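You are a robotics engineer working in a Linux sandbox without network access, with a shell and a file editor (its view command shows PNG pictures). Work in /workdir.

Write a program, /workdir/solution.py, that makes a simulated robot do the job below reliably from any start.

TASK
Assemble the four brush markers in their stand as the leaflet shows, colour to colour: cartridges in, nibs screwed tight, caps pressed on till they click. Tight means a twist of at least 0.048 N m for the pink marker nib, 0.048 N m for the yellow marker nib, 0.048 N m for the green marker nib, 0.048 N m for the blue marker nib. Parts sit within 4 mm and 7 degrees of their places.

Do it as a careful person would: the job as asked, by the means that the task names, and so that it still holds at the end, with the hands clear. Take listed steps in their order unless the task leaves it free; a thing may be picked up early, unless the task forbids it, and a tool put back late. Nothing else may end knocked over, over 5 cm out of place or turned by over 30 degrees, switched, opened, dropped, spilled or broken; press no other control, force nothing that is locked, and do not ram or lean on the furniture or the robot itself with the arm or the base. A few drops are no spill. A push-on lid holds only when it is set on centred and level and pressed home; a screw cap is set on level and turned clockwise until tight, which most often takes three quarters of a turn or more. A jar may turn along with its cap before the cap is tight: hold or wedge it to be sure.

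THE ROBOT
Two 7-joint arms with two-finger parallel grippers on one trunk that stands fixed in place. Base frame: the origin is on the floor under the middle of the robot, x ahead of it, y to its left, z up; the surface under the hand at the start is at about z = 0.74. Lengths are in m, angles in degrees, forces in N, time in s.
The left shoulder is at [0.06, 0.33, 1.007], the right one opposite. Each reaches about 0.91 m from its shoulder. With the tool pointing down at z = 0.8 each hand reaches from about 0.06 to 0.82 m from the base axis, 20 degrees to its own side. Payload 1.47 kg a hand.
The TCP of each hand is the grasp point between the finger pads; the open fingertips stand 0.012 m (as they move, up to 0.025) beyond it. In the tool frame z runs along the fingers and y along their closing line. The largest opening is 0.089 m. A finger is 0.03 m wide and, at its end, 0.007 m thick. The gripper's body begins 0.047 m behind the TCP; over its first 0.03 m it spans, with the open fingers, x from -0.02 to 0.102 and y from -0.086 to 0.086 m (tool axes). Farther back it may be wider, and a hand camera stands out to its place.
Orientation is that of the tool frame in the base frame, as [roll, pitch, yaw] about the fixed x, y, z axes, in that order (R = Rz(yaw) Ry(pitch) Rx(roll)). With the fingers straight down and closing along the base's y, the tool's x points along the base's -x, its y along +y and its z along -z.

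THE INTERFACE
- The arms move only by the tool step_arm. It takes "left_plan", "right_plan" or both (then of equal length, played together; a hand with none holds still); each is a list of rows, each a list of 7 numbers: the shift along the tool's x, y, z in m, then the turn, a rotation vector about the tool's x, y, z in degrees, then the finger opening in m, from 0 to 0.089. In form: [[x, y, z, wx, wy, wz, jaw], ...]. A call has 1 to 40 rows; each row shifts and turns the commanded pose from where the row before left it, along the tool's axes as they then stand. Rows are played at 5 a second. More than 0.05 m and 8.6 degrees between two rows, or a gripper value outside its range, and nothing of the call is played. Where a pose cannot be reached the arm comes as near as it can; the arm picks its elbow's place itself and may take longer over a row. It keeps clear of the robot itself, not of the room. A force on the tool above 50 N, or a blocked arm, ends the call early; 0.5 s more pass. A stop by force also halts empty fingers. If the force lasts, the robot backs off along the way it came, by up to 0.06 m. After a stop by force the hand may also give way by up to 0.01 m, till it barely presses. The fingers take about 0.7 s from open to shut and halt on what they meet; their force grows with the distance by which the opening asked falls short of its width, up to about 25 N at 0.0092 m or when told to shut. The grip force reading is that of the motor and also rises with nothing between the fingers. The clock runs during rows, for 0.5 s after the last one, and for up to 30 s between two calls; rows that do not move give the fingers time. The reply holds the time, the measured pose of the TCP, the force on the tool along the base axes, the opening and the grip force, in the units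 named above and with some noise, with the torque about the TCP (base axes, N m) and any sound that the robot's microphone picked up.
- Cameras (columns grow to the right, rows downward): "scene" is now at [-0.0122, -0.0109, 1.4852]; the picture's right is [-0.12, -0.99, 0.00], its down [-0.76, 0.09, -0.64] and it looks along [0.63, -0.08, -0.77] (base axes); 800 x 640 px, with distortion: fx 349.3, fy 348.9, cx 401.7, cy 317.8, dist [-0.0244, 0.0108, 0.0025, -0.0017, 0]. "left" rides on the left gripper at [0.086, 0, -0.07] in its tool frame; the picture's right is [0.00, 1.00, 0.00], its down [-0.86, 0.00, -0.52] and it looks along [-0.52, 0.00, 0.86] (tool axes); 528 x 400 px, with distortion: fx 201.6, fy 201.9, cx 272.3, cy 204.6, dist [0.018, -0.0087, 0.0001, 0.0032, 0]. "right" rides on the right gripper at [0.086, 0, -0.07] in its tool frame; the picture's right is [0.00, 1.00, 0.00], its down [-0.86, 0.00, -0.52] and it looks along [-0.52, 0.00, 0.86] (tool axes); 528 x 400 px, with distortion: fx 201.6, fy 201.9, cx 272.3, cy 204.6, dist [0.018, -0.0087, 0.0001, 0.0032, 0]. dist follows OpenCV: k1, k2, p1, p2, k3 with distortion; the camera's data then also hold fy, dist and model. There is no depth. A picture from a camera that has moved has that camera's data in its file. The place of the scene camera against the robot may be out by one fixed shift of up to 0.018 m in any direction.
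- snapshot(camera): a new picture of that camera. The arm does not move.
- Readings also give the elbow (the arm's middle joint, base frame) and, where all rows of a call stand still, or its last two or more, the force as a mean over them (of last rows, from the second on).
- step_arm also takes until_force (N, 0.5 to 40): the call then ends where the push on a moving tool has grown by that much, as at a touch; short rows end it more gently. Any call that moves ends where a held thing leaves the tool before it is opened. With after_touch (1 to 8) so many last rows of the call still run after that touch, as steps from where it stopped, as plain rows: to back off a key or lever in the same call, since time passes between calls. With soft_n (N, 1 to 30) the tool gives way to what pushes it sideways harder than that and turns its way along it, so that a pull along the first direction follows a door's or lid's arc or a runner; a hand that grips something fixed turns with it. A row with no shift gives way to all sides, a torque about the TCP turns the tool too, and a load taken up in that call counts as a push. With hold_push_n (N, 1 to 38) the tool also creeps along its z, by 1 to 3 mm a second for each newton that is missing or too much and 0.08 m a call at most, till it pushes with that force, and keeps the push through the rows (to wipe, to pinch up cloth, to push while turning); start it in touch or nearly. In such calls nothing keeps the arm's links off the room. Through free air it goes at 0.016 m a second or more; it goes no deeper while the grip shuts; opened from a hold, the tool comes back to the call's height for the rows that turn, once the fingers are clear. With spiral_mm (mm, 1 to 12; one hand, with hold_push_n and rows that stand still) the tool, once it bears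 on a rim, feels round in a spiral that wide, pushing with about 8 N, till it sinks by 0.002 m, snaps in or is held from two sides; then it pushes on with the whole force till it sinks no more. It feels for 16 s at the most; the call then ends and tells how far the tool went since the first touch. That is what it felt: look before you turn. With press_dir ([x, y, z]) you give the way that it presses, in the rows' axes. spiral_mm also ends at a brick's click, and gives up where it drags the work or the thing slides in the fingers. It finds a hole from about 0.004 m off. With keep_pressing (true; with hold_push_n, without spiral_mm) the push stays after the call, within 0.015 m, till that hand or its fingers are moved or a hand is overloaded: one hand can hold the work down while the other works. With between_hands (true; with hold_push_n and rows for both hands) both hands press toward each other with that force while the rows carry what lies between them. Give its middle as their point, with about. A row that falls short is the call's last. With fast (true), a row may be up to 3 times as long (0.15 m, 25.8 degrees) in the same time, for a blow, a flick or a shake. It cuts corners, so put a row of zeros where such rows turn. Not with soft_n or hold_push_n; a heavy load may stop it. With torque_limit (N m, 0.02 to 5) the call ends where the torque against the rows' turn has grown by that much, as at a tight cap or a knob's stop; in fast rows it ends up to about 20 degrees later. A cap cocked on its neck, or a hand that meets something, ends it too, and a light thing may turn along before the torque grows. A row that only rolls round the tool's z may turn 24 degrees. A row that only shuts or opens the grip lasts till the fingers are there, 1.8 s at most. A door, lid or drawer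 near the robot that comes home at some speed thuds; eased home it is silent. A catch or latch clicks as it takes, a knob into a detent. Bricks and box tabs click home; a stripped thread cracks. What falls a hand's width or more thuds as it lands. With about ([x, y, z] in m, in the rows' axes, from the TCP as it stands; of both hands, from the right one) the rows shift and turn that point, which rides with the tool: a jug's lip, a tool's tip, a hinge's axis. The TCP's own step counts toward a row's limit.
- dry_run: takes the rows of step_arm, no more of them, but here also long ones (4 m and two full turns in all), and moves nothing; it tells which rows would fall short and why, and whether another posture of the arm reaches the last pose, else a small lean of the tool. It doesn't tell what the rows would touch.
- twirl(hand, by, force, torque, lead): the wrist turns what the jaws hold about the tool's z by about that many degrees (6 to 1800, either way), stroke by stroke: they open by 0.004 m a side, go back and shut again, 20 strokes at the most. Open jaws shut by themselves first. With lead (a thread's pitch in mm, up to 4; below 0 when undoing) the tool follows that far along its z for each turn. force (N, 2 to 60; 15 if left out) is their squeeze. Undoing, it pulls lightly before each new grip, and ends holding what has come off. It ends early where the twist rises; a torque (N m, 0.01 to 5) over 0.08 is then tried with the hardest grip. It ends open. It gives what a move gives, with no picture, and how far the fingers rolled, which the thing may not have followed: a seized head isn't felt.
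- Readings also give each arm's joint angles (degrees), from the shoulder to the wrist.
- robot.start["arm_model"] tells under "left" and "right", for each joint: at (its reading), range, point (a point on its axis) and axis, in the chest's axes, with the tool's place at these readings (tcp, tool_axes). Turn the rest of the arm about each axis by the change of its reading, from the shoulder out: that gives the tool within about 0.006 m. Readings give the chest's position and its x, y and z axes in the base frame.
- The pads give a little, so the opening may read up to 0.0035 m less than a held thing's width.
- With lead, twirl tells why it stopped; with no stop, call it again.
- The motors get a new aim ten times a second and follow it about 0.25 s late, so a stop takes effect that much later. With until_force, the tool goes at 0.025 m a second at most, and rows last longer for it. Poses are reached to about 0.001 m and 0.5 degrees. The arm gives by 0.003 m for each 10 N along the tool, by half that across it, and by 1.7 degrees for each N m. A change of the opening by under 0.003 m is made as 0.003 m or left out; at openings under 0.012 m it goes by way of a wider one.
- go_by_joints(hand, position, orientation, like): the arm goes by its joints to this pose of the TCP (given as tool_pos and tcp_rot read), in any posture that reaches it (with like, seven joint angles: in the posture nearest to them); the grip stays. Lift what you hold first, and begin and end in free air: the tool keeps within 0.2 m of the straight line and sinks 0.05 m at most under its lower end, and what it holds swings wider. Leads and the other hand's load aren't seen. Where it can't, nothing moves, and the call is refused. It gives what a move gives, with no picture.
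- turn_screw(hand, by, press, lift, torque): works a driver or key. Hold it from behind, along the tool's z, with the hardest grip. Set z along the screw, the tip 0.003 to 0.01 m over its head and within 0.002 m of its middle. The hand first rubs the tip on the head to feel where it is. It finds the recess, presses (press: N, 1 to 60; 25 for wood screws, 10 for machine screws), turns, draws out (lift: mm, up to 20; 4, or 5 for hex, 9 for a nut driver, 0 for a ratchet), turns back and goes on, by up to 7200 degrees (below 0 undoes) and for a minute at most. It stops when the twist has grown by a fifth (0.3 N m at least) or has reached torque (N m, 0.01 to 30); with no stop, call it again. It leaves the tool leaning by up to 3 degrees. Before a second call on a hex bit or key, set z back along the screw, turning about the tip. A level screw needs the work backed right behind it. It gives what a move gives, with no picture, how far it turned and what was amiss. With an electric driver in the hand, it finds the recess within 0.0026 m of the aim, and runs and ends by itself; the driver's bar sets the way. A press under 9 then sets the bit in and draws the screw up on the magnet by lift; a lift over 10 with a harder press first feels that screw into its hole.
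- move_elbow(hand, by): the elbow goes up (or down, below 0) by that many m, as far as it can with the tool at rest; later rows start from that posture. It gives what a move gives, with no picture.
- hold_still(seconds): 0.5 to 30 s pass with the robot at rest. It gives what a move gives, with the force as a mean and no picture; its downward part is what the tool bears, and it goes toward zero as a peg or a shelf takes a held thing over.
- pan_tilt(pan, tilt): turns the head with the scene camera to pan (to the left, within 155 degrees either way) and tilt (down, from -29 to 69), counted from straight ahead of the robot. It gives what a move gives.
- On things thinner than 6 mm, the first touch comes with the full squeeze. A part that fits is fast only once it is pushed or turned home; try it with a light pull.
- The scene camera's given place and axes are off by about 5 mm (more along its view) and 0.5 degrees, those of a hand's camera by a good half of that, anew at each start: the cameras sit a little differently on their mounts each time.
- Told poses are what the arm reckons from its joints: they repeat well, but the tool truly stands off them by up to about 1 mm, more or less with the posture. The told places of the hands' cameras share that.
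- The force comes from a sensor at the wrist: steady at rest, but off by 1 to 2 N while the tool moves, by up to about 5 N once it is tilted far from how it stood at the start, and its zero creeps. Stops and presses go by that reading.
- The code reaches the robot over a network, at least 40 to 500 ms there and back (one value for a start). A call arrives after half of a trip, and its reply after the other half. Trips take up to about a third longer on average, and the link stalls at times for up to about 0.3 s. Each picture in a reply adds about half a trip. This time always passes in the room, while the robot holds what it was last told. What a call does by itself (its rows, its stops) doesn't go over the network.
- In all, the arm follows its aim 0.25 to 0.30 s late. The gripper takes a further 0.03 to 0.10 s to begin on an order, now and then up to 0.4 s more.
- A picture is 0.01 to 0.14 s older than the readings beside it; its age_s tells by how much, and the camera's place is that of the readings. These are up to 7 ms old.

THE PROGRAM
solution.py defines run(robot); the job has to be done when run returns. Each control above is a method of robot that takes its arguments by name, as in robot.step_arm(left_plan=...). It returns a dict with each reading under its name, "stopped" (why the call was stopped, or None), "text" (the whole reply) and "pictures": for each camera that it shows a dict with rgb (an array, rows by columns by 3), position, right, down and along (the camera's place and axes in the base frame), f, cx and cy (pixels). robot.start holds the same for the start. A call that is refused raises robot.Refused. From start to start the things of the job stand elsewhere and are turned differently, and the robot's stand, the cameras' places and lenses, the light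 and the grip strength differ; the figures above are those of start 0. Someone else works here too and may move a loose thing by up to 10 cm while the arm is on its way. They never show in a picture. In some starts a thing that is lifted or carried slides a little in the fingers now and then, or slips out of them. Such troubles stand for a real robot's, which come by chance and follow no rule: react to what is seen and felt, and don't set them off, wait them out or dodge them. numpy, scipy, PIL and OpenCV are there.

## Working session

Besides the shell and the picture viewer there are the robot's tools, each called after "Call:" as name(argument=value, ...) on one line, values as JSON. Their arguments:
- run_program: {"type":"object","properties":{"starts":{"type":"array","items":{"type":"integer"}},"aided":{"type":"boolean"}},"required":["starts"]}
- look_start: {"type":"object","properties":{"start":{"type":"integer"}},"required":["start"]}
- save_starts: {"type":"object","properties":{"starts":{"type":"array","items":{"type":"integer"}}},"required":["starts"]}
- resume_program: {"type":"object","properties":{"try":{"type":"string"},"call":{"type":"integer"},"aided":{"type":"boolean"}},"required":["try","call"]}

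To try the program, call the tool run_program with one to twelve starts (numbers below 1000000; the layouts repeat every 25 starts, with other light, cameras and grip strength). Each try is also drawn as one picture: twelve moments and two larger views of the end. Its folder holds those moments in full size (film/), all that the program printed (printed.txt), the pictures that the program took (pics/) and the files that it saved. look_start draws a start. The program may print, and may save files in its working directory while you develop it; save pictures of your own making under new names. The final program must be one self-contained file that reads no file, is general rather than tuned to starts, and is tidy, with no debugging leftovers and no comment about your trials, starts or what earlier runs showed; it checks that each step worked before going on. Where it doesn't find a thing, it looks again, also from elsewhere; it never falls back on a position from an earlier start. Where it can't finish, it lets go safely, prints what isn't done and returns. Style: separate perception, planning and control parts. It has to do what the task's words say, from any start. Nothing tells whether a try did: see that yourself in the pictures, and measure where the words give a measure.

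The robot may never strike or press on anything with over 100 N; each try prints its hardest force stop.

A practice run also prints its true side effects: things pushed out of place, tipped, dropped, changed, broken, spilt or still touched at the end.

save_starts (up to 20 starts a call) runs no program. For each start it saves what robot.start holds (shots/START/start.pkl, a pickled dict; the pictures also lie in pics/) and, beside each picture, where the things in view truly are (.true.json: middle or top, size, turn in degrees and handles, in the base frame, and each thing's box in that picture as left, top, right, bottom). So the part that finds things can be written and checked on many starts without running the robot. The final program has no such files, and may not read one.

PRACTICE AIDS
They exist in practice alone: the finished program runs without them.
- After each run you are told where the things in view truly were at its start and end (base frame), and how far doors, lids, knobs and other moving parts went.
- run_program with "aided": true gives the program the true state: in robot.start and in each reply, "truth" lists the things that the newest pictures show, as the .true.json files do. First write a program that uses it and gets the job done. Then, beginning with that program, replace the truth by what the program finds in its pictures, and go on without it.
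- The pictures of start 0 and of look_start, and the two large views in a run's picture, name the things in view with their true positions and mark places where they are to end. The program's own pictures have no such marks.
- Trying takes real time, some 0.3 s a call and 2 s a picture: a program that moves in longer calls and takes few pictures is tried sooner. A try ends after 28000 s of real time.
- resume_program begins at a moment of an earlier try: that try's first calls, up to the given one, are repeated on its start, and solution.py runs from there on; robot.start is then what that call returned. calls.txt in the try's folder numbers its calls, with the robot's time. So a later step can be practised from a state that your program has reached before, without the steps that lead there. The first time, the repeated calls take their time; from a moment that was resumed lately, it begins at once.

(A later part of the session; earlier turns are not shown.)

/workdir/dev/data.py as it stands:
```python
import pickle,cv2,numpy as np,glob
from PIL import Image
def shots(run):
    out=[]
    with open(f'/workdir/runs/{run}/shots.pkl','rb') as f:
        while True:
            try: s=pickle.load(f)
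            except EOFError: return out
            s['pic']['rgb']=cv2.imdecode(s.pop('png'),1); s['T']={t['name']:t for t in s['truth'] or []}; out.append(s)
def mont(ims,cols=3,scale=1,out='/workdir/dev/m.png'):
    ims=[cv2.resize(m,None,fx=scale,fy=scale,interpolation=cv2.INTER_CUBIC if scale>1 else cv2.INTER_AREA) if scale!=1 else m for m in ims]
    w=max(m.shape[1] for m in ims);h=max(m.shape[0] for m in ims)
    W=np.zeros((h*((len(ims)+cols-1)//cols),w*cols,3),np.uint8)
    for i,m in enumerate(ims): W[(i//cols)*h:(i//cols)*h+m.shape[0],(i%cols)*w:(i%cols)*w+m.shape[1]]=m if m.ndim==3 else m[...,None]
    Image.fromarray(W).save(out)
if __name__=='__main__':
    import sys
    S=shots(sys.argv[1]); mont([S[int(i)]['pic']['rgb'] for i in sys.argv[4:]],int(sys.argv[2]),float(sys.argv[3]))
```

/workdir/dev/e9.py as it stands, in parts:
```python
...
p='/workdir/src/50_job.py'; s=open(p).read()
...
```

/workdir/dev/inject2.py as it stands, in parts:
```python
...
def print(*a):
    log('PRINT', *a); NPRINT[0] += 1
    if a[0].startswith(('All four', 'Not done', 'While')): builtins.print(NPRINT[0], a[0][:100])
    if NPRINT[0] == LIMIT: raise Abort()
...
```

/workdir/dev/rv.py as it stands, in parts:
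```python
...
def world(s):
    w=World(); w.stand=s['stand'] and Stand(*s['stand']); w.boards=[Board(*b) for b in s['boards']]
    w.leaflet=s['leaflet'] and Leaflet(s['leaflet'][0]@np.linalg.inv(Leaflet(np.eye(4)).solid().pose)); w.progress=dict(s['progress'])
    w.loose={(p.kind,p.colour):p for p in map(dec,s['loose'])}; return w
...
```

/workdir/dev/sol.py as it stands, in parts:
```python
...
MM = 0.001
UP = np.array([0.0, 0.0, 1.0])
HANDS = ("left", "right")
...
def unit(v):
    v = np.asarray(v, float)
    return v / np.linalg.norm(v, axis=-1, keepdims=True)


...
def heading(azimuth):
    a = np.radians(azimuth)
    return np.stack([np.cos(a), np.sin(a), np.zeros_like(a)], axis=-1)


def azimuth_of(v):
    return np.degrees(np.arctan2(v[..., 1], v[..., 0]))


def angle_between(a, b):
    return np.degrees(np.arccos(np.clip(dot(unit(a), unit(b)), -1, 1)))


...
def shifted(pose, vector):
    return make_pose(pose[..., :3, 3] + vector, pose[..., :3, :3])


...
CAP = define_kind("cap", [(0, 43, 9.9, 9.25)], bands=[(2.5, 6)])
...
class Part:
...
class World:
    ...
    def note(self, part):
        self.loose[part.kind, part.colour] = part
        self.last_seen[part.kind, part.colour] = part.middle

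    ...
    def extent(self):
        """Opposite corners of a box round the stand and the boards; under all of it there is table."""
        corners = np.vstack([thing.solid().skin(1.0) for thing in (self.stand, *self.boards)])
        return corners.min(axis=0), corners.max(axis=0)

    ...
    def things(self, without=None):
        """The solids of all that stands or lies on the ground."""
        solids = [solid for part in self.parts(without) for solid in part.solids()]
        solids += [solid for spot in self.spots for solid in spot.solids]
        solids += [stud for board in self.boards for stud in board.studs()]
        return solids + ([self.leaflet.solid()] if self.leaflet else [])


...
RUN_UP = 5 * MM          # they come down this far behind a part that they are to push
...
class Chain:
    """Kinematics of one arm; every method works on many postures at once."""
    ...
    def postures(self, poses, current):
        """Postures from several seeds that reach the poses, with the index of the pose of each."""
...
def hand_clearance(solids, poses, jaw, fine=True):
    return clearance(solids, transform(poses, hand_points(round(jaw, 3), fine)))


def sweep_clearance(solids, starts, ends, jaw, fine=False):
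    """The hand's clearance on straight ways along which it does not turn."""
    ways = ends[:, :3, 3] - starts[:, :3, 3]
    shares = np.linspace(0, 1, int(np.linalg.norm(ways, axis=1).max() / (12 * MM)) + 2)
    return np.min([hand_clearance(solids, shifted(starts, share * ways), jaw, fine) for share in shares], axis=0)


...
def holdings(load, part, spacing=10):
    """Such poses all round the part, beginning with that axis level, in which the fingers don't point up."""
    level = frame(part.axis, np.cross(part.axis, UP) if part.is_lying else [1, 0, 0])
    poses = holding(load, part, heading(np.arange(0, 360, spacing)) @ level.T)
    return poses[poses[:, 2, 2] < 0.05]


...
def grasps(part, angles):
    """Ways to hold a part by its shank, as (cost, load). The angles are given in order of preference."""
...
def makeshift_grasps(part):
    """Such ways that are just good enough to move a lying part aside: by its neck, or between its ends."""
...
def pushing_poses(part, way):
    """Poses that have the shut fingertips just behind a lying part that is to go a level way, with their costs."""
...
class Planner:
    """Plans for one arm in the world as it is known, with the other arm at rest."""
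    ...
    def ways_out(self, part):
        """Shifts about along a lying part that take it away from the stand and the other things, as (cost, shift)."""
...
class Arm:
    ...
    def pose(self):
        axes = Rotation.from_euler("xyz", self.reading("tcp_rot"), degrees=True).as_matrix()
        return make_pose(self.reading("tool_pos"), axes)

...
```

```bash
cd /workdir; sed -n 1,561p src/30_planning.py
```

```text
# =============================================================================
# Planning
# =============================================================================

FAR = 0.04               # clearances are not measured beyond this
AMPLE_CLEARANCE = 0.035  # routes keep this much room where they can
TRAVEL_CLEARANCE = 0.015
LINK_SLACK = 0.01        # the links keep this much more room than the hand
BASELINE = 0.08          # between the two views of a look
RELEASE_GAP = 9 * MM     # the fingers open by this much to let go
RUN_UP = 5 * MM          # they come down this far behind a part that they are to push
LEG = 40                 # degrees of a joint in one move; the robot does not take longer ways straight
ELBOW_FOLD = 158         # folded farther, the arm comes too near to itself


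class Chain:
    """Kinematics of one arm; every method works on many postures at once."""

    SEEDS = np.array([[0, 10, 0, 80, 0, 40, 0], [0, 30, 0, 110, 0, -40, 0],
                      [-20, 30, 30, 120, -110, 85, 0], [20, 30, -30, 120, 110, 85, 0],
                      [20, 30, 30, 120, -110, 85, 0], [-20, 30, -30, 120, 110, 85, 0]], float)

    def __init__(self, start, hand):
        model = start["arm_model"][hand]
        chest = make_pose(start["chest position"], np.array(start["chest axes"]).T)
        self.zero, self.range = np.array(model["at"]), np.array(model["range"])
        self.range[3, 1] = min(self.range[3, 1], ELBOW_FOLD)
        self.points = transform(chest, np.array(model["point"]))
        self.axes = unit(np.array(model["axis"]) @ chest[:3, :3].T)
        tool_axes = np.array(model["tool_axes"])
        self.tool = chest @ make_pose(model["tcp"], frame(tool_axes[2], tool_axes[0]))
        self.skews = np.cross(np.eye(3), self.axes[:, None])
        self.shoulder = self.points[0]

    def forward(self, q):
        """The tool's pose, and a point on the axis of each joint with that axis."""
        angles = np.radians(np.atleast_2d(q) - self.zero)[:, :, None, None]
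        turns = np.eye(3) + np.sin(angles) * self.skews + (1 - np.cos(angles)) * (self.skews @ self.skews)
        axes, offset = np.broadcast_to(np.eye(3), (len(turns), 3, 3)), 0.0
        points, directions = [], []
        for i in range(7):
            points.append(axes @ self.points[i] + offset)
            directions.append(axes @ self.axes[i])
            axes = axes @ turns[:, i]
            offset = points[i] - axes @ self.points[i]
        return make_pose(offset, axes) @ self.tool, np.stack(points, 1), np.stack(directions, 1)

    def refine(self, poses, q):
        """Postures near q that reach the poses, and whether they do.

        Six joints set the TCP and the direction of the fingers; the last one then sets the roll.
        """
        q = np.array(np.broadcast_to(q, (len(poses), 7)), float)
        low, high = self.range[:, 0] + 4, self.range[:, 1] - 4
        active = np.arange(len(q))
        for _ in range(40):
            tool, points, axes = self.forward(q[active])
            goal = poses[active]
            error = np.concatenate([goal[:, :3, 3] - tool[:, :3, 3],
                                    0.2 * (goal[:, :3, 2] - tool[:, :3, 2])], axis=1)
            off = np.linalg.norm(error, axis=1) > 0.2 * MM
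            active = active[off]
            if not len(active):
                break
            tool, points, axes = tool[off], points[off, :6], axes[off, :6]
            jacobian = np.concatenate([np.cross(axes, tool[:, None, :3, 3] - points),
                                       0.2 * np.cross(axes, tool[:, None, :3, 2])], axis=2)
            normal = jacobian @ jacobian.transpose(0, 2, 1) + 2e-4 * np.eye(6)
            step = np.degrees(np.linalg.solve(normal, jacobian @ error[off, :, None])[..., 0])
            step *= np.minimum(1, 20 / (np.abs(step).max(axis=1, keepdims=True) + 1e-9))
            q[active, :6] = np.clip(q[active, :6] + step, low[:6], high[:6])
        tool, _, axes = self.forward(q)
        have, want = tool[:, :3, 0], poses[:, :3, 0]
        roll = np.degrees(np.arctan2(dot(np.cross(have, want), axes[:, 6]), dot(have, want)))
        q[:, 6] = (q[:, 6] + roll + 180) % 360 - 180
        reached = (q[:, 6] > low[6]) & (q[:, 6] < high[6])
        reached[active] = False
        return q, reached

    def postures(self, poses, current):
        """Postures from several seeds that reach the poses, with the index of the pose of each."""
        seeds = np.tile(np.vstack([self.SEEDS, current]), (len(poses), 1, 1))
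        wrists = poses[:, :3, 3] - 0.25 * poses[:, :3, 2] - self.shoulder
        seeds[:, :-1, 0] += azimuth_of(wrists)[:, None] * self.axes[0, 2]
        index = np.repeat(np.arange(len(poses)), seeds.shape[1])
        q, reached = self.refine(poses[index], seeds.reshape(-1, 7))
        return q[reached], index[reached]

    def strain(self, q):
        """How unhandy postures are: near a joint's limit, stretched out or with the elbow low."""
        room = np.minimum(q - self.range[:, 0], self.range[:, 1] - q)
        _, points, _ = self.forward(q)
        stretch = np.linalg.norm(points[:, 4] - self.shoulder, axis=1)
        return (np.sum(np.clip(1 - room / 20, 0, 1) ** 2, axis=1) * 3 + np.clip((stretch - 0.60) / 0.03, 0, None) ** 2
                + np.clip((self.shoulder[2] + 0.1 - points[:, 3, 2]) / 0.1, 0, None) ** 2)

    def links(self, q):
        """The tool's pose, and balls that cover the arm up to the hand: their centres and radii."""
        tool, points, axes = self.forward(q)
        shoulder, upper, elbow, wrist, flange = (points[:, i] for i in (0, 2, 3, 4, 6))
        bend = wrist + axes[:, 4] * dot(elbow - wrist, axes[:, 4])[:, None] * 0.75
        housing = flange - 0.1 * tool[:, :3, 2]
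        spans = [(shoulder, upper, 0.075), (elbow, bend, 0.07), (bend, wrist, 0.055), (housing, flange, 0.047)]
        centres = [a + (b - a) * k for a, b, _ in spans for k in (0, 0.25, 0.5, 0.75, 1)] + [wrist]
        radii = [radius for _, _, radius in spans for _ in range(5)] + [0.065]
        return tool, np.stack(centres, axis=1), np.array(radii)

    def solids(self, q, jaw):
        tool, centres, radii = self.links(q)
        return [Ball(c, r) for c, r in zip(centres[0], radii)] + [b.placed(tool[0]) for b in hand_boxes(jaw)]


def clearance(solids, points, radii=0.0):
    """For each set of points (n, m, 3), the least distance of balls round them from the solids."""
    flat = points.reshape(-1, 3)
    radii = np.broadcast_to(radii, points.shape[:-1]).ravel()
    least = np.full(len(flat), FAR)
    low, high, reach = flat.min(axis=0), flat.max(axis=0), radii.max() + FAR
    squares = dot(flat, flat)
    for solid in solids:
        centre, limit = solid.centre, solid.bound + reach
        if np.linalg.norm(centre - np.clip(centre, low, high)) < limit:
            near = np.flatnonzero(squares - 2 * flat @ centre < limit ** 2 - centre @ centre)
            least[near] = np.minimum(least[near], solid.distance(flat[near]) - radii[near])
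    return least.reshape(points.shape[:-1]).min(axis=-1)


@functools.lru_cache(maxsize=64)
def hand_points(jaw, fine):
    """Points on the hand's surface; fine ones lie close enough to miss no stud or nib tip."""
    boxes = hand_boxes(jaw)
    spacings = [4 * MM] * 2 + [6 * MM] * 2 + [9 * MM] * 4 + [16 * MM] * 2 + [22 * MM] * 4
    return np.vstack([box.skin(spacing if fine else 28 * MM) for box, spacing in zip(boxes, spacings)])


def hand_clearance(solids, poses, jaw, fine=True):
    return clearance(solids, transform(poses, hand_points(round(jaw, 3), fine)))


def sweep_clearance(solids, starts, ends, jaw, fine=False):
    """The hand's clearance on straight ways along which it does not turn."""
    ways = ends[:, :3, 3] - starts[:, :3, 3]
    shares = np.linspace(0, 1, int(np.linalg.norm(ways, axis=1).max() / (12 * MM)) + 2)
    return np.min([hand_clearance(solids, shifted(starts, share * ways), jaw, fine) for share in shares], axis=0)


def load_clearance(solids, poses, load):
    """Clearance of a part that is given in the tool frame."""
    stations = np.linspace(0, load.kind.length, 7)
    return clearance(solids, transform(poses, load.at(stations)), load.kind.radius_at(stations))


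def crosswise(load):
    """The tool's axis that runs across a load: the closing line, unless the load is held end to end."""
    return np.array([1, 0, 0] if load.handle == ENDS else [0, 1, 0])


def holding(load, part, across):
    """Tool poses that put a load, given in the tool frame, where a part is, for directions of that axis."""
    axes = frame(part.axis, across) @ frame(load.axis, crosswise(load)).T
    return make_pose(part.foot - axes @ load.foot, axes)


def holdings(load, part, spacing=10):
    """Such poses all round the part, beginning with that axis level, in which the fingers don't point up."""
    level = frame(part.axis, np.cross(part.axis, UP) if part.is_lying else [1, 0, 0])
    poses = holding(load, part, heading(np.arange(0, 360, spacing)) @ level.T)
    return poses[poses[:, 2, 2] < 0.05]


def gripped(part, angle, station, overhang):
    """A part in the tool frame: at an angle to the fingers, which reach by the overhang beyond a station of it."""
    axis = np.array([np.sin(np.radians(angle)), 0, -np.cos(np.radians(angle))])
    return replace(part, foot=UP * (fingertip(part.width) - overhang) - axis * station, axis=axis)


def between_pads(part, tool):
    """A part in the tool frame after the fingers have shut on it and centred it."""
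    load = part.placed(np.linalg.inv(tool))
    axis = unit(load.axis * ([0, 1, 0] if load.handle == ENDS else [1, 0, 1]))
    return replace(load, foot=load.middle * [1, 0, 1] - axis * load.kind.length / 2, axis=axis)


def contact_length(load):
    x, _, z = load.at(np.arange(MM / 2, load.kind.shank, MM)).T
    depth = fingertip(load.width) - z
    return np.sum((np.abs(x) < PAD_HALF_WIDTH - MM) & (depth > MM) & (depth < PAD_LENGTH - MM)) * MM


def grasps(part, angles):
    """Ways to hold a part by its shank, as (cost, load). The angles are given in order of preference."""
    radius, found = part.kind.radius, []
    overhangs = [(0.52 * radius, 0), (0.38 * radius, 0.7), (0.25 * radius, 1.8)] if part.is_lying else [(9 * MM, 0)]
    for (rank, angle), (overhang, cost) in itertools.product(enumerate(angles), overhangs):
        for station in np.arange(0, part.kind.shank + 8 * MM, 4 * MM):
            load = gripped(part, angle, station, overhang)
            contact = contact_length(load)
            if contact > 9 * MM:
                off_pad = max(0.0, 12 * MM - station) + max(0.0, station - part.kind.shank + 6 * MM)
                found.append((0.3 * rank + cost + max(0.0, 26 * MM - contact) / (8 * MM) + off_pad / (20 * MM), load))
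    return found


def makeshift_grasps(part):
    """Such ways that are just good enough to move a lying part aside: by its neck, or between its ends."""
    kind, found = part.kind, []
    if kind.handles > 1:
        station, by_neck = kind.shank + PAD_HALF_WIDTH + 2 * MM, replace(part, handle=1)
        found += [(cost, gripped(by_neck, 90, station, overhang)) for cost, overhang in ((4, 4.5 * MM), (5, 3 * MM))]
    for edge, skew, azimuth in itertools.product((0, -1, 1), (0, -8, 8), (-90, 90)):
        axis = heading(azimuth + skew)
        aside = edge * (PAD_HALF_WIDTH - kind.radius / 2 - abs(axis[0]) * kind.length / 2)
        foot = np.array([aside, 0, fingertip(kind.length) - kind.radius / 2]) - axis * kind.length / 2
        found.append((5.5 + abs(edge) + abs(skew) / 8, replace(part, foot=foot, axis=axis, handle=ENDS)))
    return found


def pushing_poses(part, way):
    """Poses that have the shut fingertips just behind a lying part that is to go a level way, with their costs."""
    rear, poses, costs = min(part.at(np.array([0, part.kind.length])), key=lambda end: end @ way), [], []
    for roll, lean in itertools.product((0, 90, 180, 270), (0, -8, 8, -16, 16, -26, 26)):
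        axes = turn(way * lean) @ frame(-UP, turn(UP * roll) @ way)
        across = np.cross(axes[:, 2], way)
        half_depth, half_width = (TIP_THICKNESS, PAD_HALF_WIDTH) if roll % 180 else (PAD_HALF_WIDTH, TIP_THICKNESS)
        for aside in np.linspace(-1, 1, 5) * (half_width - 2 * MM):
            contact = rear + UP * part.kind.radius / 2 - way * (half_depth + RUN_UP) + across * aside
            overhang = (contact[2] - half_width * abs(across[2]) - part.lowest - 2.5 * MM) / -axes[2, 2]
            if overhang > MM:
                poses.append(make_pose(contact + axes[:, 2] * (overhang - fingertip(0.0)), axes))
                costs.append(abs(lean) / 16 + abs(aside) / half_width + (half_width < half_depth))
    return np.reshape(poses, (-1, 4, 4)), np.array(costs)


def lookouts(poses):
    """From a load that hangs over its place: two poses, drawn back and to either side, that show the place.

    The more the hand is tilted, the more of the place the fingers would hide.
    """
    across, tilted = unit(poses[..., :3, 1] * [1, 1, 0]), 1 - poses[..., 2:3, 2] ** 2
    back = (30 + 60 * tilted) * MM * np.cross(across, UP)
    return [shifted(poses, side * (45 + 25 * tilted) * MM * across + back) for side in (-1, 1)]


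def search_offsets(pose, spacing):
    """Level shifts by which to feel for an opening, the likeliest first.

    The fingers centre a part along their closing line, so it is less sure how it sits across that line.
    """
    closing = unit(pose[:3, 1] * [1, 1, 0])
    grid = np.array(list(itertools.product(range(-2, 3), range(-4, 5)))) * spacing
    doubt = np.linalg.norm(grid / MM / [3, 6], axis=1)
    return grid[np.argsort(doubt, kind="stable")][:np.sum(doubt < 1.01)] @ [closing, np.cross(closing, UP)]


def turned_about(poses, point, angle):
    """Poses turned about the upright line through a point."""
    return make_pose(point, turn(UP * angle)) @ make_pose(-point) @ poses


def tightness(room):
    """The cost of having only so much room round the hand; infinite where it is too little."""
    return np.where(room > 1.5 * MM, 2.5 * np.clip(1 - room / (7 * MM), 0, 1) ** 2, np.inf)


def likely_places(world, kind, colour):
    """Where to look for a part, and whether it may stand there: its known place, then the patches of its colour."""
    def unlikeliness(place):
        wrong_board = world.has_sockets_at(place) != (kind in (BARREL, CARTRIDGE))
        return 0.3 * wrong_board + np.linalg.norm(place - world.last_seen.get((kind, colour), place))

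    known = world.loose.get((kind, colour))
    places = sorted((spot.place for spot in world.spots if spot.colour == colour), key=unlikeliness)
    places = [(place, world.level_at(place) > STUD_BOARD_TOP + MM) for place in places]
    return [(known.middle, not known.is_lying), *places] if known else places


@dataclass(eq=False)
class Reach:
    """A way for the arm to work at a pose: it travels to a posture above it and sinks from there."""
    pose: np.ndarray
    posture: np.ndarray
    rise: float
< truncated lines 283-319 >
...ls in (poses, *others, shifted(poses, rise * UP)):
            there, reached = self.chain.refine(goals[index], q)
            way = np.linalg.inv(poses[index]) @ goals[index]
            turned = np.degrees(Rotation.from_matrix(way[:, :3, :3]).magnitude())
            allowed = 12 + 400 * np.linalg.norm(way[:, :3, 3], axis=1) + 1.3 * turned     # degrees for any joint
            good &= reached & (np.abs(there - q).max(axis=1) < allowed)
            _, centres, radii = self.chain.links(there)
            room = np.minimum(room, clearance(self.solids, centres[:, 2:], radii[2:]))
            strain = np.maximum(strain, self.chain.strain(there))
        total = costs[index] + strain + np.linalg.norm(there - origin, axis=1) / 200
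        total += 2 * np.clip(1 - room / 0.025, 0, 1)
        total += sum(10.0 * (np.abs(there - posture).max(axis=1) < 20) for posture in self.refused)
        total[~good | (room < LINK_SLACK)] = np.inf
        best = np.argmin(total)
        return Reach(poses[index[best]], q[best], rise, there[best], total[best]) if np.isfinite(total[best]) else None

    def way_is_free(self, start, end, jaw, load, ends, room):
        """Whether the straight way between two postures leaves so much room, or less near the ends of the route.

        A load also has to keep near the line between those ends.
        """
        steps = int(np.abs(end - start).max() / 2.5) + 2
        q = start + np.linspace(0, 1, steps)[:, None] * (end - start)
        places = self.chain.forward(q)[0][:, :3, 3]
        if load is not None:
            line = (ends[1] - ends[0])[:2]
            along = np.clip((places - ends[0])[:, :2] @ line / (line @ line + 1e-9), 0, 1)
            if np.linalg.norm((places - ends[0])[:, :2] - np.outer(along, line), axis=1).max() > 0.1:
                return False
        from_ends = np.linalg.norm(places[:, None] - ends, axis=2).min(axis=1)
        needed = np.minimum(room, 3 * MM + 0.3 * from_ends)
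        return all(np.all(self.arm_clearance(q[k::3], jaw, load) > needed[k::3]) for k in range(min(3, steps)))

    def route(self, goal, jaw, load=None):
        """Postures that lead to the goal posture by short straight legs, or None."""
        places = self.chain.forward([self.posture, goal])[0][:, :3, 3]

        @functools.cache
        def raised(share, rise, inward):
            """A posture on the way that has the tool over the straight line, raised and drawn in."""
            q = self.posture + share * (goal - self.posture)
            tool = self.chain.forward(q)[0]
            place = places[0] + share * (places[1] - places[0])
            tool[0, :3, 3] = place + rise * UP + inward * unit(self.chain.shoulder - place)
            q_new, reached = self.chain.refine(tool, q)
            return q_new[0] if reached[0] and abs(q_new[0, 6] - q[6]) < 90 else None

        detours = itertools.product(([0.5], [0.15, 0.85], [0, 0.5, 1], [0, 0.25, 0.5, 0.75, 1]),
                                    (0.03, 0.07, 0.12, 0.18), (0, 0.05, 0.09))
        for room, (shares, *lift) in itertools.product((AMPLE_CLEARANCE, TRAVEL_CLEARANCE), [([],), *detours]):
            stops = [raised(share, *lift) for share in shares]
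            ways = list(itertools.pairwise([self.posture, *stops, goal]))
            if all(q is not None for q in stops) and all(self.way_is_free(*w, jaw, load, places, room) for w in ways):
                return [q for a, b in ways for q in np.linspace(a, b, int(np.abs(b - a).max() / LEG) + 2)[1:]]
        return None

    # --- Work

    def park(self, side):
        poses = make_pose([0.33, 0.52 * side, 1.03], leaning(side * np.array([20.0]), np.array([10.0])))
        return self.best_reach(poses, np.zeros(1))

    def look(self, target, distance, slant, azimuth):
        """A reach for the first of two views of a target; the second lies a baseline along the tool's y."""
        grids = np.meshgrid([0, -25, 25, -60, 60, -95, 95], [0, -15, 15, 30], [0, 0.04])
        turns, leans, backs = (grid.ravel() for grid in grids)
        axes = leaning(azimuth + turns, slant + 14 + leans)
        sights = np.outer(distance + backs, unit([-0.25, 0, 1])) + [0, BASELINE / 2, 0]
        firsts = make_pose(target - np.einsum("nij,nj->ni", axes, CAMERA_POSE[:3, 3] + sights), axes)
        seconds = shifted(firsts, BASELINE * axes[:, :, 1])
        room = sweep_clearance(self.solids, firsts, seconds, JAW_OPEN)
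        costs = np.abs(turns) / 40 + np.abs(leans) / 10 + backs / 0.04
        return self.best_reach(firsts, np.where(room > TRAVEL_CLEARANCE + 3 * MM, costs, np.inf), others=[seconds])

    def picking(self, part, load):
        """A reach that brings the open fingers round a loose part so that they take it as that load."""
        poses = holdings(load, part, 15)
        poses = poses[hand_clearance(self.ground, poses, load.width, fine=False) > 0.8 * MM]
        if not len(poses):
            return None
        jaws = np.minimum(load.width + np.array([14, 10, 7]) * MM, JAW_OPEN)
        costs = np.array([tightness(hand_clearance(self.things, poses, jaw))
                          + np.where(hand_clearance(self.ground, poses, jaw) > 1.2 * MM, 0, np.inf) for jaw in jaws])
        rise = 0.07 if part.is_lying else 0.1
        reach = self.best_reach(poses, costs.min(axis=0) + 3 * np.abs(poses[:, 2, 1]) + self.regret(poses), rise)
        if reach is None:
            return None
        chosen = np.argmin(np.abs(poses - reach.pose).sum(axis=(1, 2)))
        return replace(reach, load=load, jaw=jaws[np.argmin(costs[:, chosen])])

    def regret(self, poses):
        """The cost of poses for being like ones at which a pick has failed."""
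        return sum(2.0 * ((np.linalg.norm(poses[:, :3, 3] - failed[:3, 3], axis=1) < 5 * MM)
                          & (np.abs(poses[:, :3, :3] - failed[:3, :3]).max(axis=(1, 2)) < 0.15))
                   for failed in self.failed_picks)

    def release_costs(self, poses, load):
        jaws = load.width + np.array([0, RELEASE_GAP])
        return tightness(np.minimum(*(hand_clearance(self.solids, poses, jaw) for jaw in jaws)))

    def placing(self, load, step, origin=None):
        """A reach that brings a load to where the step ends, from a height at which the hand can look aside."""
        foot = self.world.stand.hole(load.colour) + UP * (step.end - HOLE_DEPTH)
        poses = holdings(load, replace(load, foot=foot, axis=UP))
        poses = poses[dot(poses[:, :3, 2], foot - self.chain.shoulder) > -0.05]
        if not len(poses):
            return None
        rise = max([step.mouth] + [marker.kind.length for marker in self.world.markers()]) + 22 * MM - step.end
        asides = lookouts(shifted(poses, UP * rise))
        costs = self.release_costs(poses, load)
        costs[sweep_clearance(self.solids, *asides, load.width) < 6 * MM] = np.inf
        reach = self.best_reach(poses, costs, rise, asides, origin)
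        return reach and replace(reach, load=load)

    def free_patches(self, kind):
        """Points on level ground, the roomiest first, that are handy for the arm and leave room for a part."""
        world = self.world
        low, high = world.extent() + np.array([[0.04], [-0.04]])
        points = np.array([(x, y, world.level_at([x, y, 0])) for x in np.arange(low[0], high[0], 0.02)
                           for y in np.arange(low[1], high[1], 0.02)])
        points = points[np.abs(np.linalg.norm((points - self.chain.shoulder)[:, :2], axis=1) - 0.5) < 0.17]
        rim = circle(kind.length / 2 + 10 * MM, count=8)
        points = points[[all(abs(world.level_at(p) - point[2]) < MM for p in point + rim) for point in points]]
        points = points[points[:, 2] < STUD_BOARD_TOP + MM]
        if not len(points):
            return points
        return points[np.argsort(-clearance(self.things, points[:, None] + rim + UP * kind.radius), kind="stable")]

    def laying(self, load, origin=None):
        """A reach that lays or stands a load on a free patch of the ground."""
        kind, poses = load.kind, []
        for point in self.free_patches(kind)[:60]:
            lying = [replace(load, foot=point + UP * kind.radius - axis * kind.length / 2, axis=axis)
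                     for axis in heading(azimuth_of(point - self.chain.shoulder) + np.array([0, -50, 50, -100, 100]))]
            for part in (*lying, replace(load, foot=point, axis=UP)):
                if clearance(self.things, part.at(np.linspace(0, kind.length, 5))[None], kind.radius)[0] > 12 * MM:
                    poses += list(holdings(load, part, 180 if part.is_lying else 90))
        poses = np.reshape(poses, (-1, 4, 4))
        if len(poses):
            poses = poses[hand_clearance(self.ground, shifted(poses, 3 * MM * UP), load.width, fine=False) > 0][:120]
        if not len(poses):
            return None
        costs = tightness(hand_clearance(self.things, poses, load.width + RELEASE_GAP))
        reach = self.best_reach(poses, costs + 2.0 * (poses[:, 2, :3] @ load.axis > 0.9), 0.07, origin=origin)
        return reach and replace(reach, load=load)

    def transfer(self, part, ways, putting):
        """The best pick of a part in one of some ways after which putting(load, origin) finds a way on; or None."""
        best, least = None, np.inf
        for cost, load in sorted(ways, key=lambda way: way[0]):
            if cost + 1.5 >= least:
                break
            pick = self.picking(part, load)
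            put = pick and cost + pick.cost < least and putting(load, pick.above)
            if put and cost + pick.cost + put.cost < least:
                least = cost + pick.cost + put.cost
                best = replace(pick, cost=least)
        return best

    def fetching(self, part, step):
        angles = (82, 74, 88, 66, 58, 50) if part.is_lying else (10, 20, 0, 70, 30, 60, 40, 50)
        return self.transfer(part, grasps(part, angles), lambda load, origin: self.placing(load, step, origin))

    def clearing(self, part):
        """The best pick of a part that is only to be laid down elsewhere."""
        if part.is_lying:
            ways = grasps(part, (90, 105, 75, -90, 120, 60, -105, -75, 135, 45)) + makeshift_grasps(part)
        else:
            ways = grasps(part, (45, 55) if part.tilt < 90 else (135, 125))
        return self.transfer(part, ways, self.laying)

    def ways_out(self, part):
        """Shifts about along a lying part that take it away from the stand and the other things, as (cost, shift)."""
        world, stations = self.world, np.linspace(0, part.kind.length, 7)
        others, (low, high) = [world.stand.solid(), *world.things(without=part)], world.extent()
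        lengths, radii = np.arange(0, 140, 10) * MM, part.kind.radius_at(stations)
        for skew, back in itertools.product((0, -5, 5, -10, 10, -16, 16), (0, 180)):
            shifts = np.outer(lengths, heading(azimuth_of(part.axis) + skew + back))
            points = part.at(stations) + shifts[:, None]
            free = clearance(self.ground + others, points, radii) > -2 * MM
            free &= np.all((low < points)[..., :2] & (points < high)[..., :2], axis=(1, 2))
            free &= [abs(world.level_at(middle) - part.lowest) < 3 * MM for middle in points[:, 3]]
            room = clearance(others, points, radii)
            good = np.logical_and.accumulate(free) & (room > room[0] + 8 * MM)
            costs = np.where(good, (lengths + 4 * (FAR - room)) / 0.08 + abs(skew) / 16, np.inf)
            if good.any():
                yield costs.min(), shifts[np.argmin(costs)]

    def shoving(self, part):
        """A reach from which the shut fingertips push a part that lies flat out into the open; or None."""
        best, solids = None, self.ground + self.world.things(without=part)
        for cost, shift in sorted(self.ways_out(part) if abs(part.tilt - 90) < 10 else [], key=lambda way: way[0]):
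            if best and best.cost < cost + 2:
                break
            starts, costs = pushing_poses(part, unit(shift))
            shift = shift + unit(shift) * RUN_UP
            ends = shifted(starts, shift)
            room = sweep_clearance(solids, starts, ends, 0.0)
            if np.any(near := room > 1.5 * MM):
                room[near] = sweep_clearance(solids, starts[near], ends[near], 0.0, fine=True)
            reach = self.best_reach(starts, cost + costs + tightness(room) + self.regret(starts), 0.1, [ends])
            if reach and (best is None or reach.cost < best.cost):
                best = replace(reach, jaw=0.0, shift=shift)
        return best

    def steadying(self, marker):
        """A reach that takes a marker's barrel from the side, just above the stand."""
        options = []
        for cost, angle in enumerate((85, 78)):
            load = gripped(marker, angle, 45 * MM, 7 * MM)
            poses = holdings(load, marker)
            poses = poses[dot(poses[:, :3, 2], marker.foot - self.chain.shoulder) > 0]
            jaw = 2 * marker.kind.radius + 14 * MM
            reach = self.best_reach(poses, cost + tightness(hand_clearance(self.solids, poses, jaw)), 0.125)
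            options += [replace(reach, load=load, jaw=jaw)] if reach else []
        return min(options, key=lambda reach: reach.cost, default=None)

    def screwing(self, nib):
        """A reach that takes a nib from above in the middle of a stroke; the hand leans where it must."""
        best, jaw = None, 2 * NIB.radius + RELEASE_GAP
        ways = itertools.product((0, 12, 24, 36), (72, 48, 30))
        for cost, angle, stroke in sorted((angle / 12 + (72 - stroke) / 20, angle, stroke) for angle, stroke in ways):
            if best and best.cost < cost + 1:
                break
            load = gripped(nib, angle, 14 * MM + PAD_HALF_WIDTH * np.sin(np.radians(angle)), 9 * MM)
            poses = holdings(load, nib, 6)
            room = hand_clearance(self.solids, shifted(poses, -5.5 * MM * UP), jaw)
            room = ndimage.minimum_filter1d(room, stroke // 3 + 1, mode="wrap")[::3]
            ends = [turned_about(poses[::3], nib.foot, side * stroke) for side in (-1, 1)]
            reach = self.best_reach(poses[::3], cost + tightness(room), 0.075, ends)
            if reach and (best is None or reach.cost < best.cost):
                best = replace(reach, load=load, jaw=jaw, stroke=stroke)
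        return best

    def pressing(self, marker):
        """A reach that sets the shut fingertips on top of a marker; the hand leans where it must."""
        top = marker.at(marker.kind.length)
        tilts, azimuths = (grid.ravel() for grid in np.meshgrid([0, 8, 16, 24], np.arange(0, 360, 20)))
        axes = leaning(azimuths, tilts)
        poses = make_pose(top - axes[:, :, 2] * fingertip(0.0) + UP * np.sin(np.radians(tilts))[:, None] * 9 * MM, axes)
        room = hand_clearance(self.solids, shifted(poses, 8 * MM * UP), 0.0)
        reach = self.best_reach(poses, tilts / 4 + tightness(room), 0.05)
        return reach and replace(reach, jaw=0.0)
```

```bash
cd /workdir/runs/039_start340; grep -n 'INJECT' log.txt; awk 'NR>=1' log.txt | grep -vE '^  #' | sed -n '/INJECT cap/,$p' | cut -c1-260 | head -70
```

```text
167:INJECT barrel in the stand green drop
410:INJECT cartridge in yellow drop
525:INJECT cartridge in green drop
912:INJECT nib set on green drop
1412:INJECT cap set on pink drop
INJECT cap set on pink drop
PRINT Setback at 'cap set on', pink: the pink cap slipped out of the fingers.
> withdraw  0.0
> survey 
   shot 122 scene survey
> inspect 
   shot 123 right inspect
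   shot 124 right inspect
= measure_stand <stand [668.08  -5.48 777.98] -90.0 [0.668, -0.005, 0.759]> 0.0s
= steps_seen 4 0.1s
= steps_seen 4 0.1s
= steps_seen 4 0.1s
= steps_seen 4 0.1s
> add_part  cap set on pink
> look_round 
   shot 125 right look_round
   shot 126 right look_round
   shot 127 right look_round
   shot 128 right look_round
   shot 129 left look_round
   shot 130 left look_round
> look_for  cap pink [729.9  61.2 752.5] False 50
   shot 131 left look_for
   shot 132 left look_for
= note_parts [] 0.3s
> look_for  cap pink [732.3  65.  751. ] False -50
   shot 133 left look_for
   shot 134 left look_for
= note_parts [<pink cap [728.6  70.7 750.2] tilt 89.2 az -89 err [0.6 0.7 0.2]>] 0.8s
= fetching None 0.2s
= fetching None 0.2s
> make_handy  <pink cap [728.6  70.7 750.2] tilt 89.2 az -89 err [0.6 0.7 0.2]>
= clearing None 0.5s
= clearing None 0.4s
> shove  <pink cap [728.6  70.7 750.2] tilt 89.2 az -89 err [0.6 0.7 0.2]>
= shoving None 1.0s
= shoving None 1.0s
PRINT Setback at 'cap set on', pink: there is no way to take the pink cap.
> withdraw  0.0
> survey 
   shot 135 scene survey
> inspect 
   shot 136 right inspect
   shot 137 right inspect
= measure_stand <stand [667.89  -5.19 777.98] -90.0 [0.668, -0.005, 0.759]> 0.0s
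= steps_seen 4 0.1s
= steps_seen 4 0.1s
= steps_seen 4 0.1s
= steps_seen 4 0.1s
> add_part  cap set on yellow
> look_for  cap yellow [662.7 -25.1 790.5]  0
   shot 138 right look_for
   shot 139 right look_for
= note_parts [] 0.1s
> look_for  cap yellow [ 630.  -390.5  761.5]  0
   shot 140 right look_for
   shot 141 right look_for
= note_parts [<yellow cap [ 640.1 -392.4  759.3] tilt 89.1 az -66 err [-0.9  0.6  0.3]>, <blue cap [ 686.6 -351.2  758.7] tilt 90.6 az 37 err [-1.4 -1.2 -0.3]>] 1.0s
= fetching <reach cost 1.8 tilt 7 xaz -66 jaw 34 q [-10  39   1  93   7  52  53] th 82 contact 25 foot [-32.   0.  23.]> 0.8s
> pick  right <yellow cap [ 640.1 -392.4  759.3] tilt 89.1 az -66 err [-0.9  0.6  0.3]>
   shot 142 right pick
= measure_again <yellow cap [ 640.5 -392.2  759.3] tilt 89.0 az -66 err [-0.5  0.8  0.3]> 0.0s
> take_aim  right cap set on
   shot 143 right take_aim
   shot 144 right take_aim
= load err(tool) [-1.   1.1 -0.3] tilt 0 true 1
= measure_aim [676.   27.3 861.8] 0.0s
> press  right yellow 0 [10, 14]
> add_part  cap set on green
> look_for  cap green [ 770.3 -392.5  761.5]  0
```

```bash
cd /workdir; sed -n 283,320p src/30_planning.py; cat dev/t_drop.py
```

```text
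    above: np.ndarray
    cost: float
    load: Part = None           # what the fingers hold at the pose, in the tool frame
    jaw: float = JAW_OPEN       # their opening as they come down round it
    stroke: float = 0.0         # how far the hand can turn it, either way from the pose
    shift: np.ndarray = None    # the way by which the fingers push a part along


class Planner:
    """Plans for one arm in the world as it is known, with the other arm at rest."""

    def __init__(self, chain, posture, world, other_arm, failed_picks=(), refused=()):
        self.chain, self.posture, self.world = chain, posture, world
        self.failed_picks, self.refused = failed_picks, refused
        self.ground, self.things = world.ground(), world.things() + other_arm
        self.solids = self.ground + self.things

    # --- Postures and routes

    def arm_clearance(self, q, jaw, load=None):
        tool, centres, radii = self.chain.links(q)
        room = np.minimum(clearance(self.solids, centres[:, 2:], radii[2:]),
                          hand_clearance(self.solids, tool, jaw, fine=False))
        return room if load is None else np.minimum(room, load_clearance(self.solids, tool, load))

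    def best_reach(self, poses, costs, rise=0.0, others=(), origin=None):
        """The cheapest way to one of the poses that also reaches it risen, and its like in each of the others."""
        origin = self.posture if origin is None else origin
        usable = np.flatnonzero(np.isfinite(costs))
        if not len(usable):
            return None
        q, index = self.chain.postures(poses[usable], origin)
        if not len(q):
            return None
        index = usable[index]
        strain, room, good = np.zeros(len(q)), np.full(len(q), FAR), np.ones(len(q), bool)
        for goals in (poses, *others, shifted(poses, rise * UP)):
            there, reached = self.chain.refine(goals[index], q)
"""How many dropped (lying) parts can be picked?"""
from rv import *
import time,sys,collections,os
rng=np.random.default_rng(int(sys.argv[1])); N=int(sys.argv[2])
if not os.path.exists('worlds.pkl'):
    W=[]
    for run in sorted(r.split('/')[-1] for r in glob.glob('/workdir/runs/024_*')+glob.glob('/workdir/runs/032_*')):
        with open(f'/workdir/runs/{run}/shots.pkl','rb') as f:
            for k in range(31): s=pickle.load(f)
        st=pickle.load(open(f'../runs/{run}/start.pkl','rb')); W.append((run,{k:s[k] for k in('stand','boards','leaflet','progress','loose')},{k:st[k] for k in('arm_model','chest position','chest axes')}))
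    pickle.dump(W,open('worlds.pkl','wb'))
W=pickle.load(open('worlds.pkl','rb'))
res=collections.Counter(); T=[]; MODES=['gap','end','side','board']
def case(n):
    run,s,st=W[rng.integers(len(W))]; ch={h:Chain(st,h) for h in HANDS}
    kind=KINDS[n%4]; step=[SET_BARREL,SET_CARTRIDGE,SET_NIB,SET_CAP][n%4]; k=STEPS.index(step)
    w=world(s); w.loose={}; w.progress={c:k+int(rng.random()<.5) for c in COLOURS}; w.progress['green']=k
    mode=MODES[(n//4)%4]; sp=w.stand.pose
    while True:
        if mode=='gap': mid=transform(sp,np.array([[rng.choice([-1,1])*rng.uniform(.135,.18),rng.uniform(-.07,.07),0]]))[0]; az=rng.uniform(0,360)
        else:
            B=w.stand.solid() if mode!='board' else w.boards[rng.integers(2)].solid(); i={'end':0,'side':1,'board':1}[mode]; out=B.pose[:3,i]*rng.choice([-1,1]); a=B.pose[:3,1-i]
            if mode=='board': out=B.pose[:3,1]*np.sign(B.pose[:3,1]@(sp[:3,3]-B.centre))
            p=B.centre+out*B.half[i]+a*rng.uniform(-1,1)*B.half[1-i]; skew=rng.choice([0,0,1,1,2])*rng.uniform(-15,15)
            mid=p+out*(kind.radius+.3*MM+abs(np.sin(np.radians(skew)))*kind.length/2); az=azimuth_of(a)+rng.choice([0,180])+skew
        lev=w.level_at(mid); mid=mid*[1,1,0]+UP*(lev+kind.radius); ax=heading(np.float64(az))
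        part=Part(kind,'green',mid-ax*kind.length/2,ax)
        if lev<TABLE_Z+MM and load_clearance(w.ground()+w.things(),np.eye(4)[None],part)[0]>-0.3*MM: break
    w.note(part)
    park={h:Planner(ch[h],ch[h].zero,w,[]).park(1 if h=='left' else -1).posture for h in HANDS}
    return run,mode,w,part,step,[Planner(ch[h],park[h],w,ch[o].solids(park[o],.089)) for h,o in (HANDS,HANDS[::-1])]
for n in range(N):
    run,mode,w,part,step,PL=case(n); t=time.process_time()
    if any(P.fetching(part,step) for P in PL): how='fetch'
    else:
        r=next((r for r in (P.clearing(part) for P in PL) if r),None)
        how=r and {0:'clear',1:'neck',-1:'ends'}[r.load.handle]
        if not how and hasattr(Planner,'shoving'): how='shove' if any(P.shoving(part) for P in PL) else None
    T.append(time.process_time()-t); res[mode,how]+=1
    if not how and len(sys.argv)>3:
        q=part.placed(np.linalg.inv(w.stand.pose)); print(run[-3:],mode,part.kind.name,'in stand frame',(q.middle[:2]*1000).round(),round(azimuth_of(q.axis)),'x %.2f'%part.middle[0],'gap',[round(b.solid().distance(part.middle)*1000) for b in w.boards])
for m in MODES: print(m,{h:c for (mm,h),c in res.items() if mm==m})
print(np.mean(T),np.max(T))
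```

View /workdir/runs/039_start340/film.png

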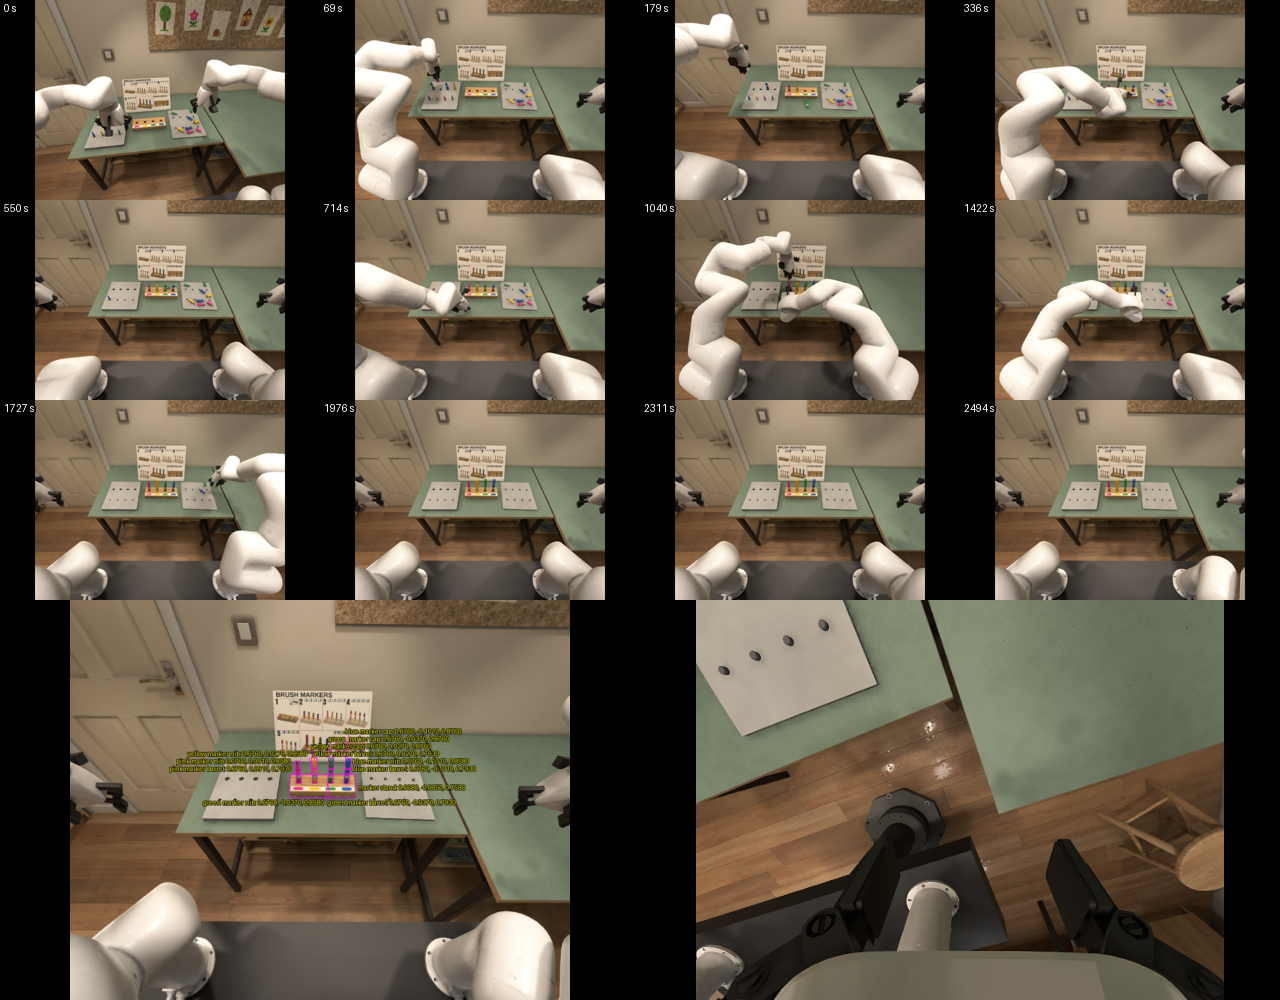

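```bash
cd /workdir/dev; cat > t_behind.py <<'E'
from rv import *
run='039_start340'; S=shots(run); s=S[134]; w=world(s)
st=pickle.load(open(f'../runs/{run}/start.pkl','rb')); ch={h:Chain(st,h) for h in HANDS}
ax=heading(np.float64(-89)); part=Part(CAP,'pink',np.array([.7286,.0707,.7502])-ax*CAP.length/2,ax); w.note(part)
print('leaflet',w.leaflet.pose[:3,3],azimuth_of(w.leaflet.pose[:3,0]),'boards',[(b.pose[:3,3],b.studded) for b in w.boards], w.extent())
park={h:Planner(ch[h],ch[h].zero,w,[]).park(1 if h=='left' else -1).posture for h in HANDS}
PL=[Planner(ch[h],park[h],w,ch[o].solids(park[o],.089)) for h,o in (HANDS,HANDS[::-1])]
P=PL[0]
solids=P.ground+w.things(without=part)
for cost,shift in P.ways_out(part):
    starts,costs=pushing_poses(part,unit(shift)); sh=shift+unit(shift)*RUN_UP
    room=sweep_clearance(solids,starts,shifted(starts,sh),0.0,True)
    q,idx=P.chain.postures(starts,P.posture)
    print(round(cost,2),shift*1000,len(starts),'free',(room>1.5*MM).sum(),'reach',len(set(idx)),'both',len(set(idx)&set(np.flatnonzero(room>1.5*MM))))
for cost,load in grasps(part,(90, 105, 75, -90, 120, 60))[:0]+makeshift_grasps(part):
    poses=holdings(load,part,15)
    g=hand_clearance(P.ground,poses,load.width+7*MM); t=hand_clearance(P.things,poses,load.width+7*MM)
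    q,idx=P.chain.postures(poses,P.posture)
    ok=(g>1.2*MM)&(t>1.5*MM)
    print(cost,len(poses),'g',(g>1.2*MM).sum(),'both',ok.sum(),[(round(angle_between(p[:3,2],-UP)),round(azimuth_of(p[:3,2])),round(azimuth_of(p[:3,0])),k in idx) for k,p in enumerate(poses) if ok[k]])
E
python3 t_behind.py
```

```text
leaflet [ 0.84 -0.    0.74] -0.4383135173305729 boards [(array([ 0.66, -0.3 ,  0.75]), True), (array([0.65, 0.31, 0.76]), False)] (array([ 0.5 , -0.44,  0.74]), array([0.82, 0.44, 0.78]))
2.78 [  8.36 -79.56   0.  ] 136 free 13 reach 78 both 2
2.72 [ 7.82 49.38  0.  ] 136 free 6 reach 62 both 0
2.66 [  9.54 -49.08   0.  ] 136 free 7 reach 80 both 2
2.8 [18.12 67.61  0.  ] 136 free 1 reach 64 both 0
2.62 [  38.01 -124.32    0.  ] 136 free 0 reach 82 both 0
5.5 13 g 0 both 0 []
5.5 13 g 0 both 0 []
6.5 13 g 0 both 0 []
6.5 13 g 0 both 0 []
6.5 13 g 0 both 0 []
6.5 13 g 0 both 0 []
6.5 13 g 1 both 0 []
6.5 13 g 1 both 1 [(0, -179, 1, False)]
7.5 13 g 0 both 0 []
7.5 13 g 0 both 0 []
7.5 13 g 0 both 0 []
7.5 13 g 0 both 0 []
6.5 13 g 1 both 1 [(0, 0, -179, False)]
6.5 13 g 0 both 0 []
7.5 13 g 0 both 0 []
7.5 13 g 0 both 0 []
7.5 13 g 0 both 0 []
7.5 13 g 0 both 0 []
```

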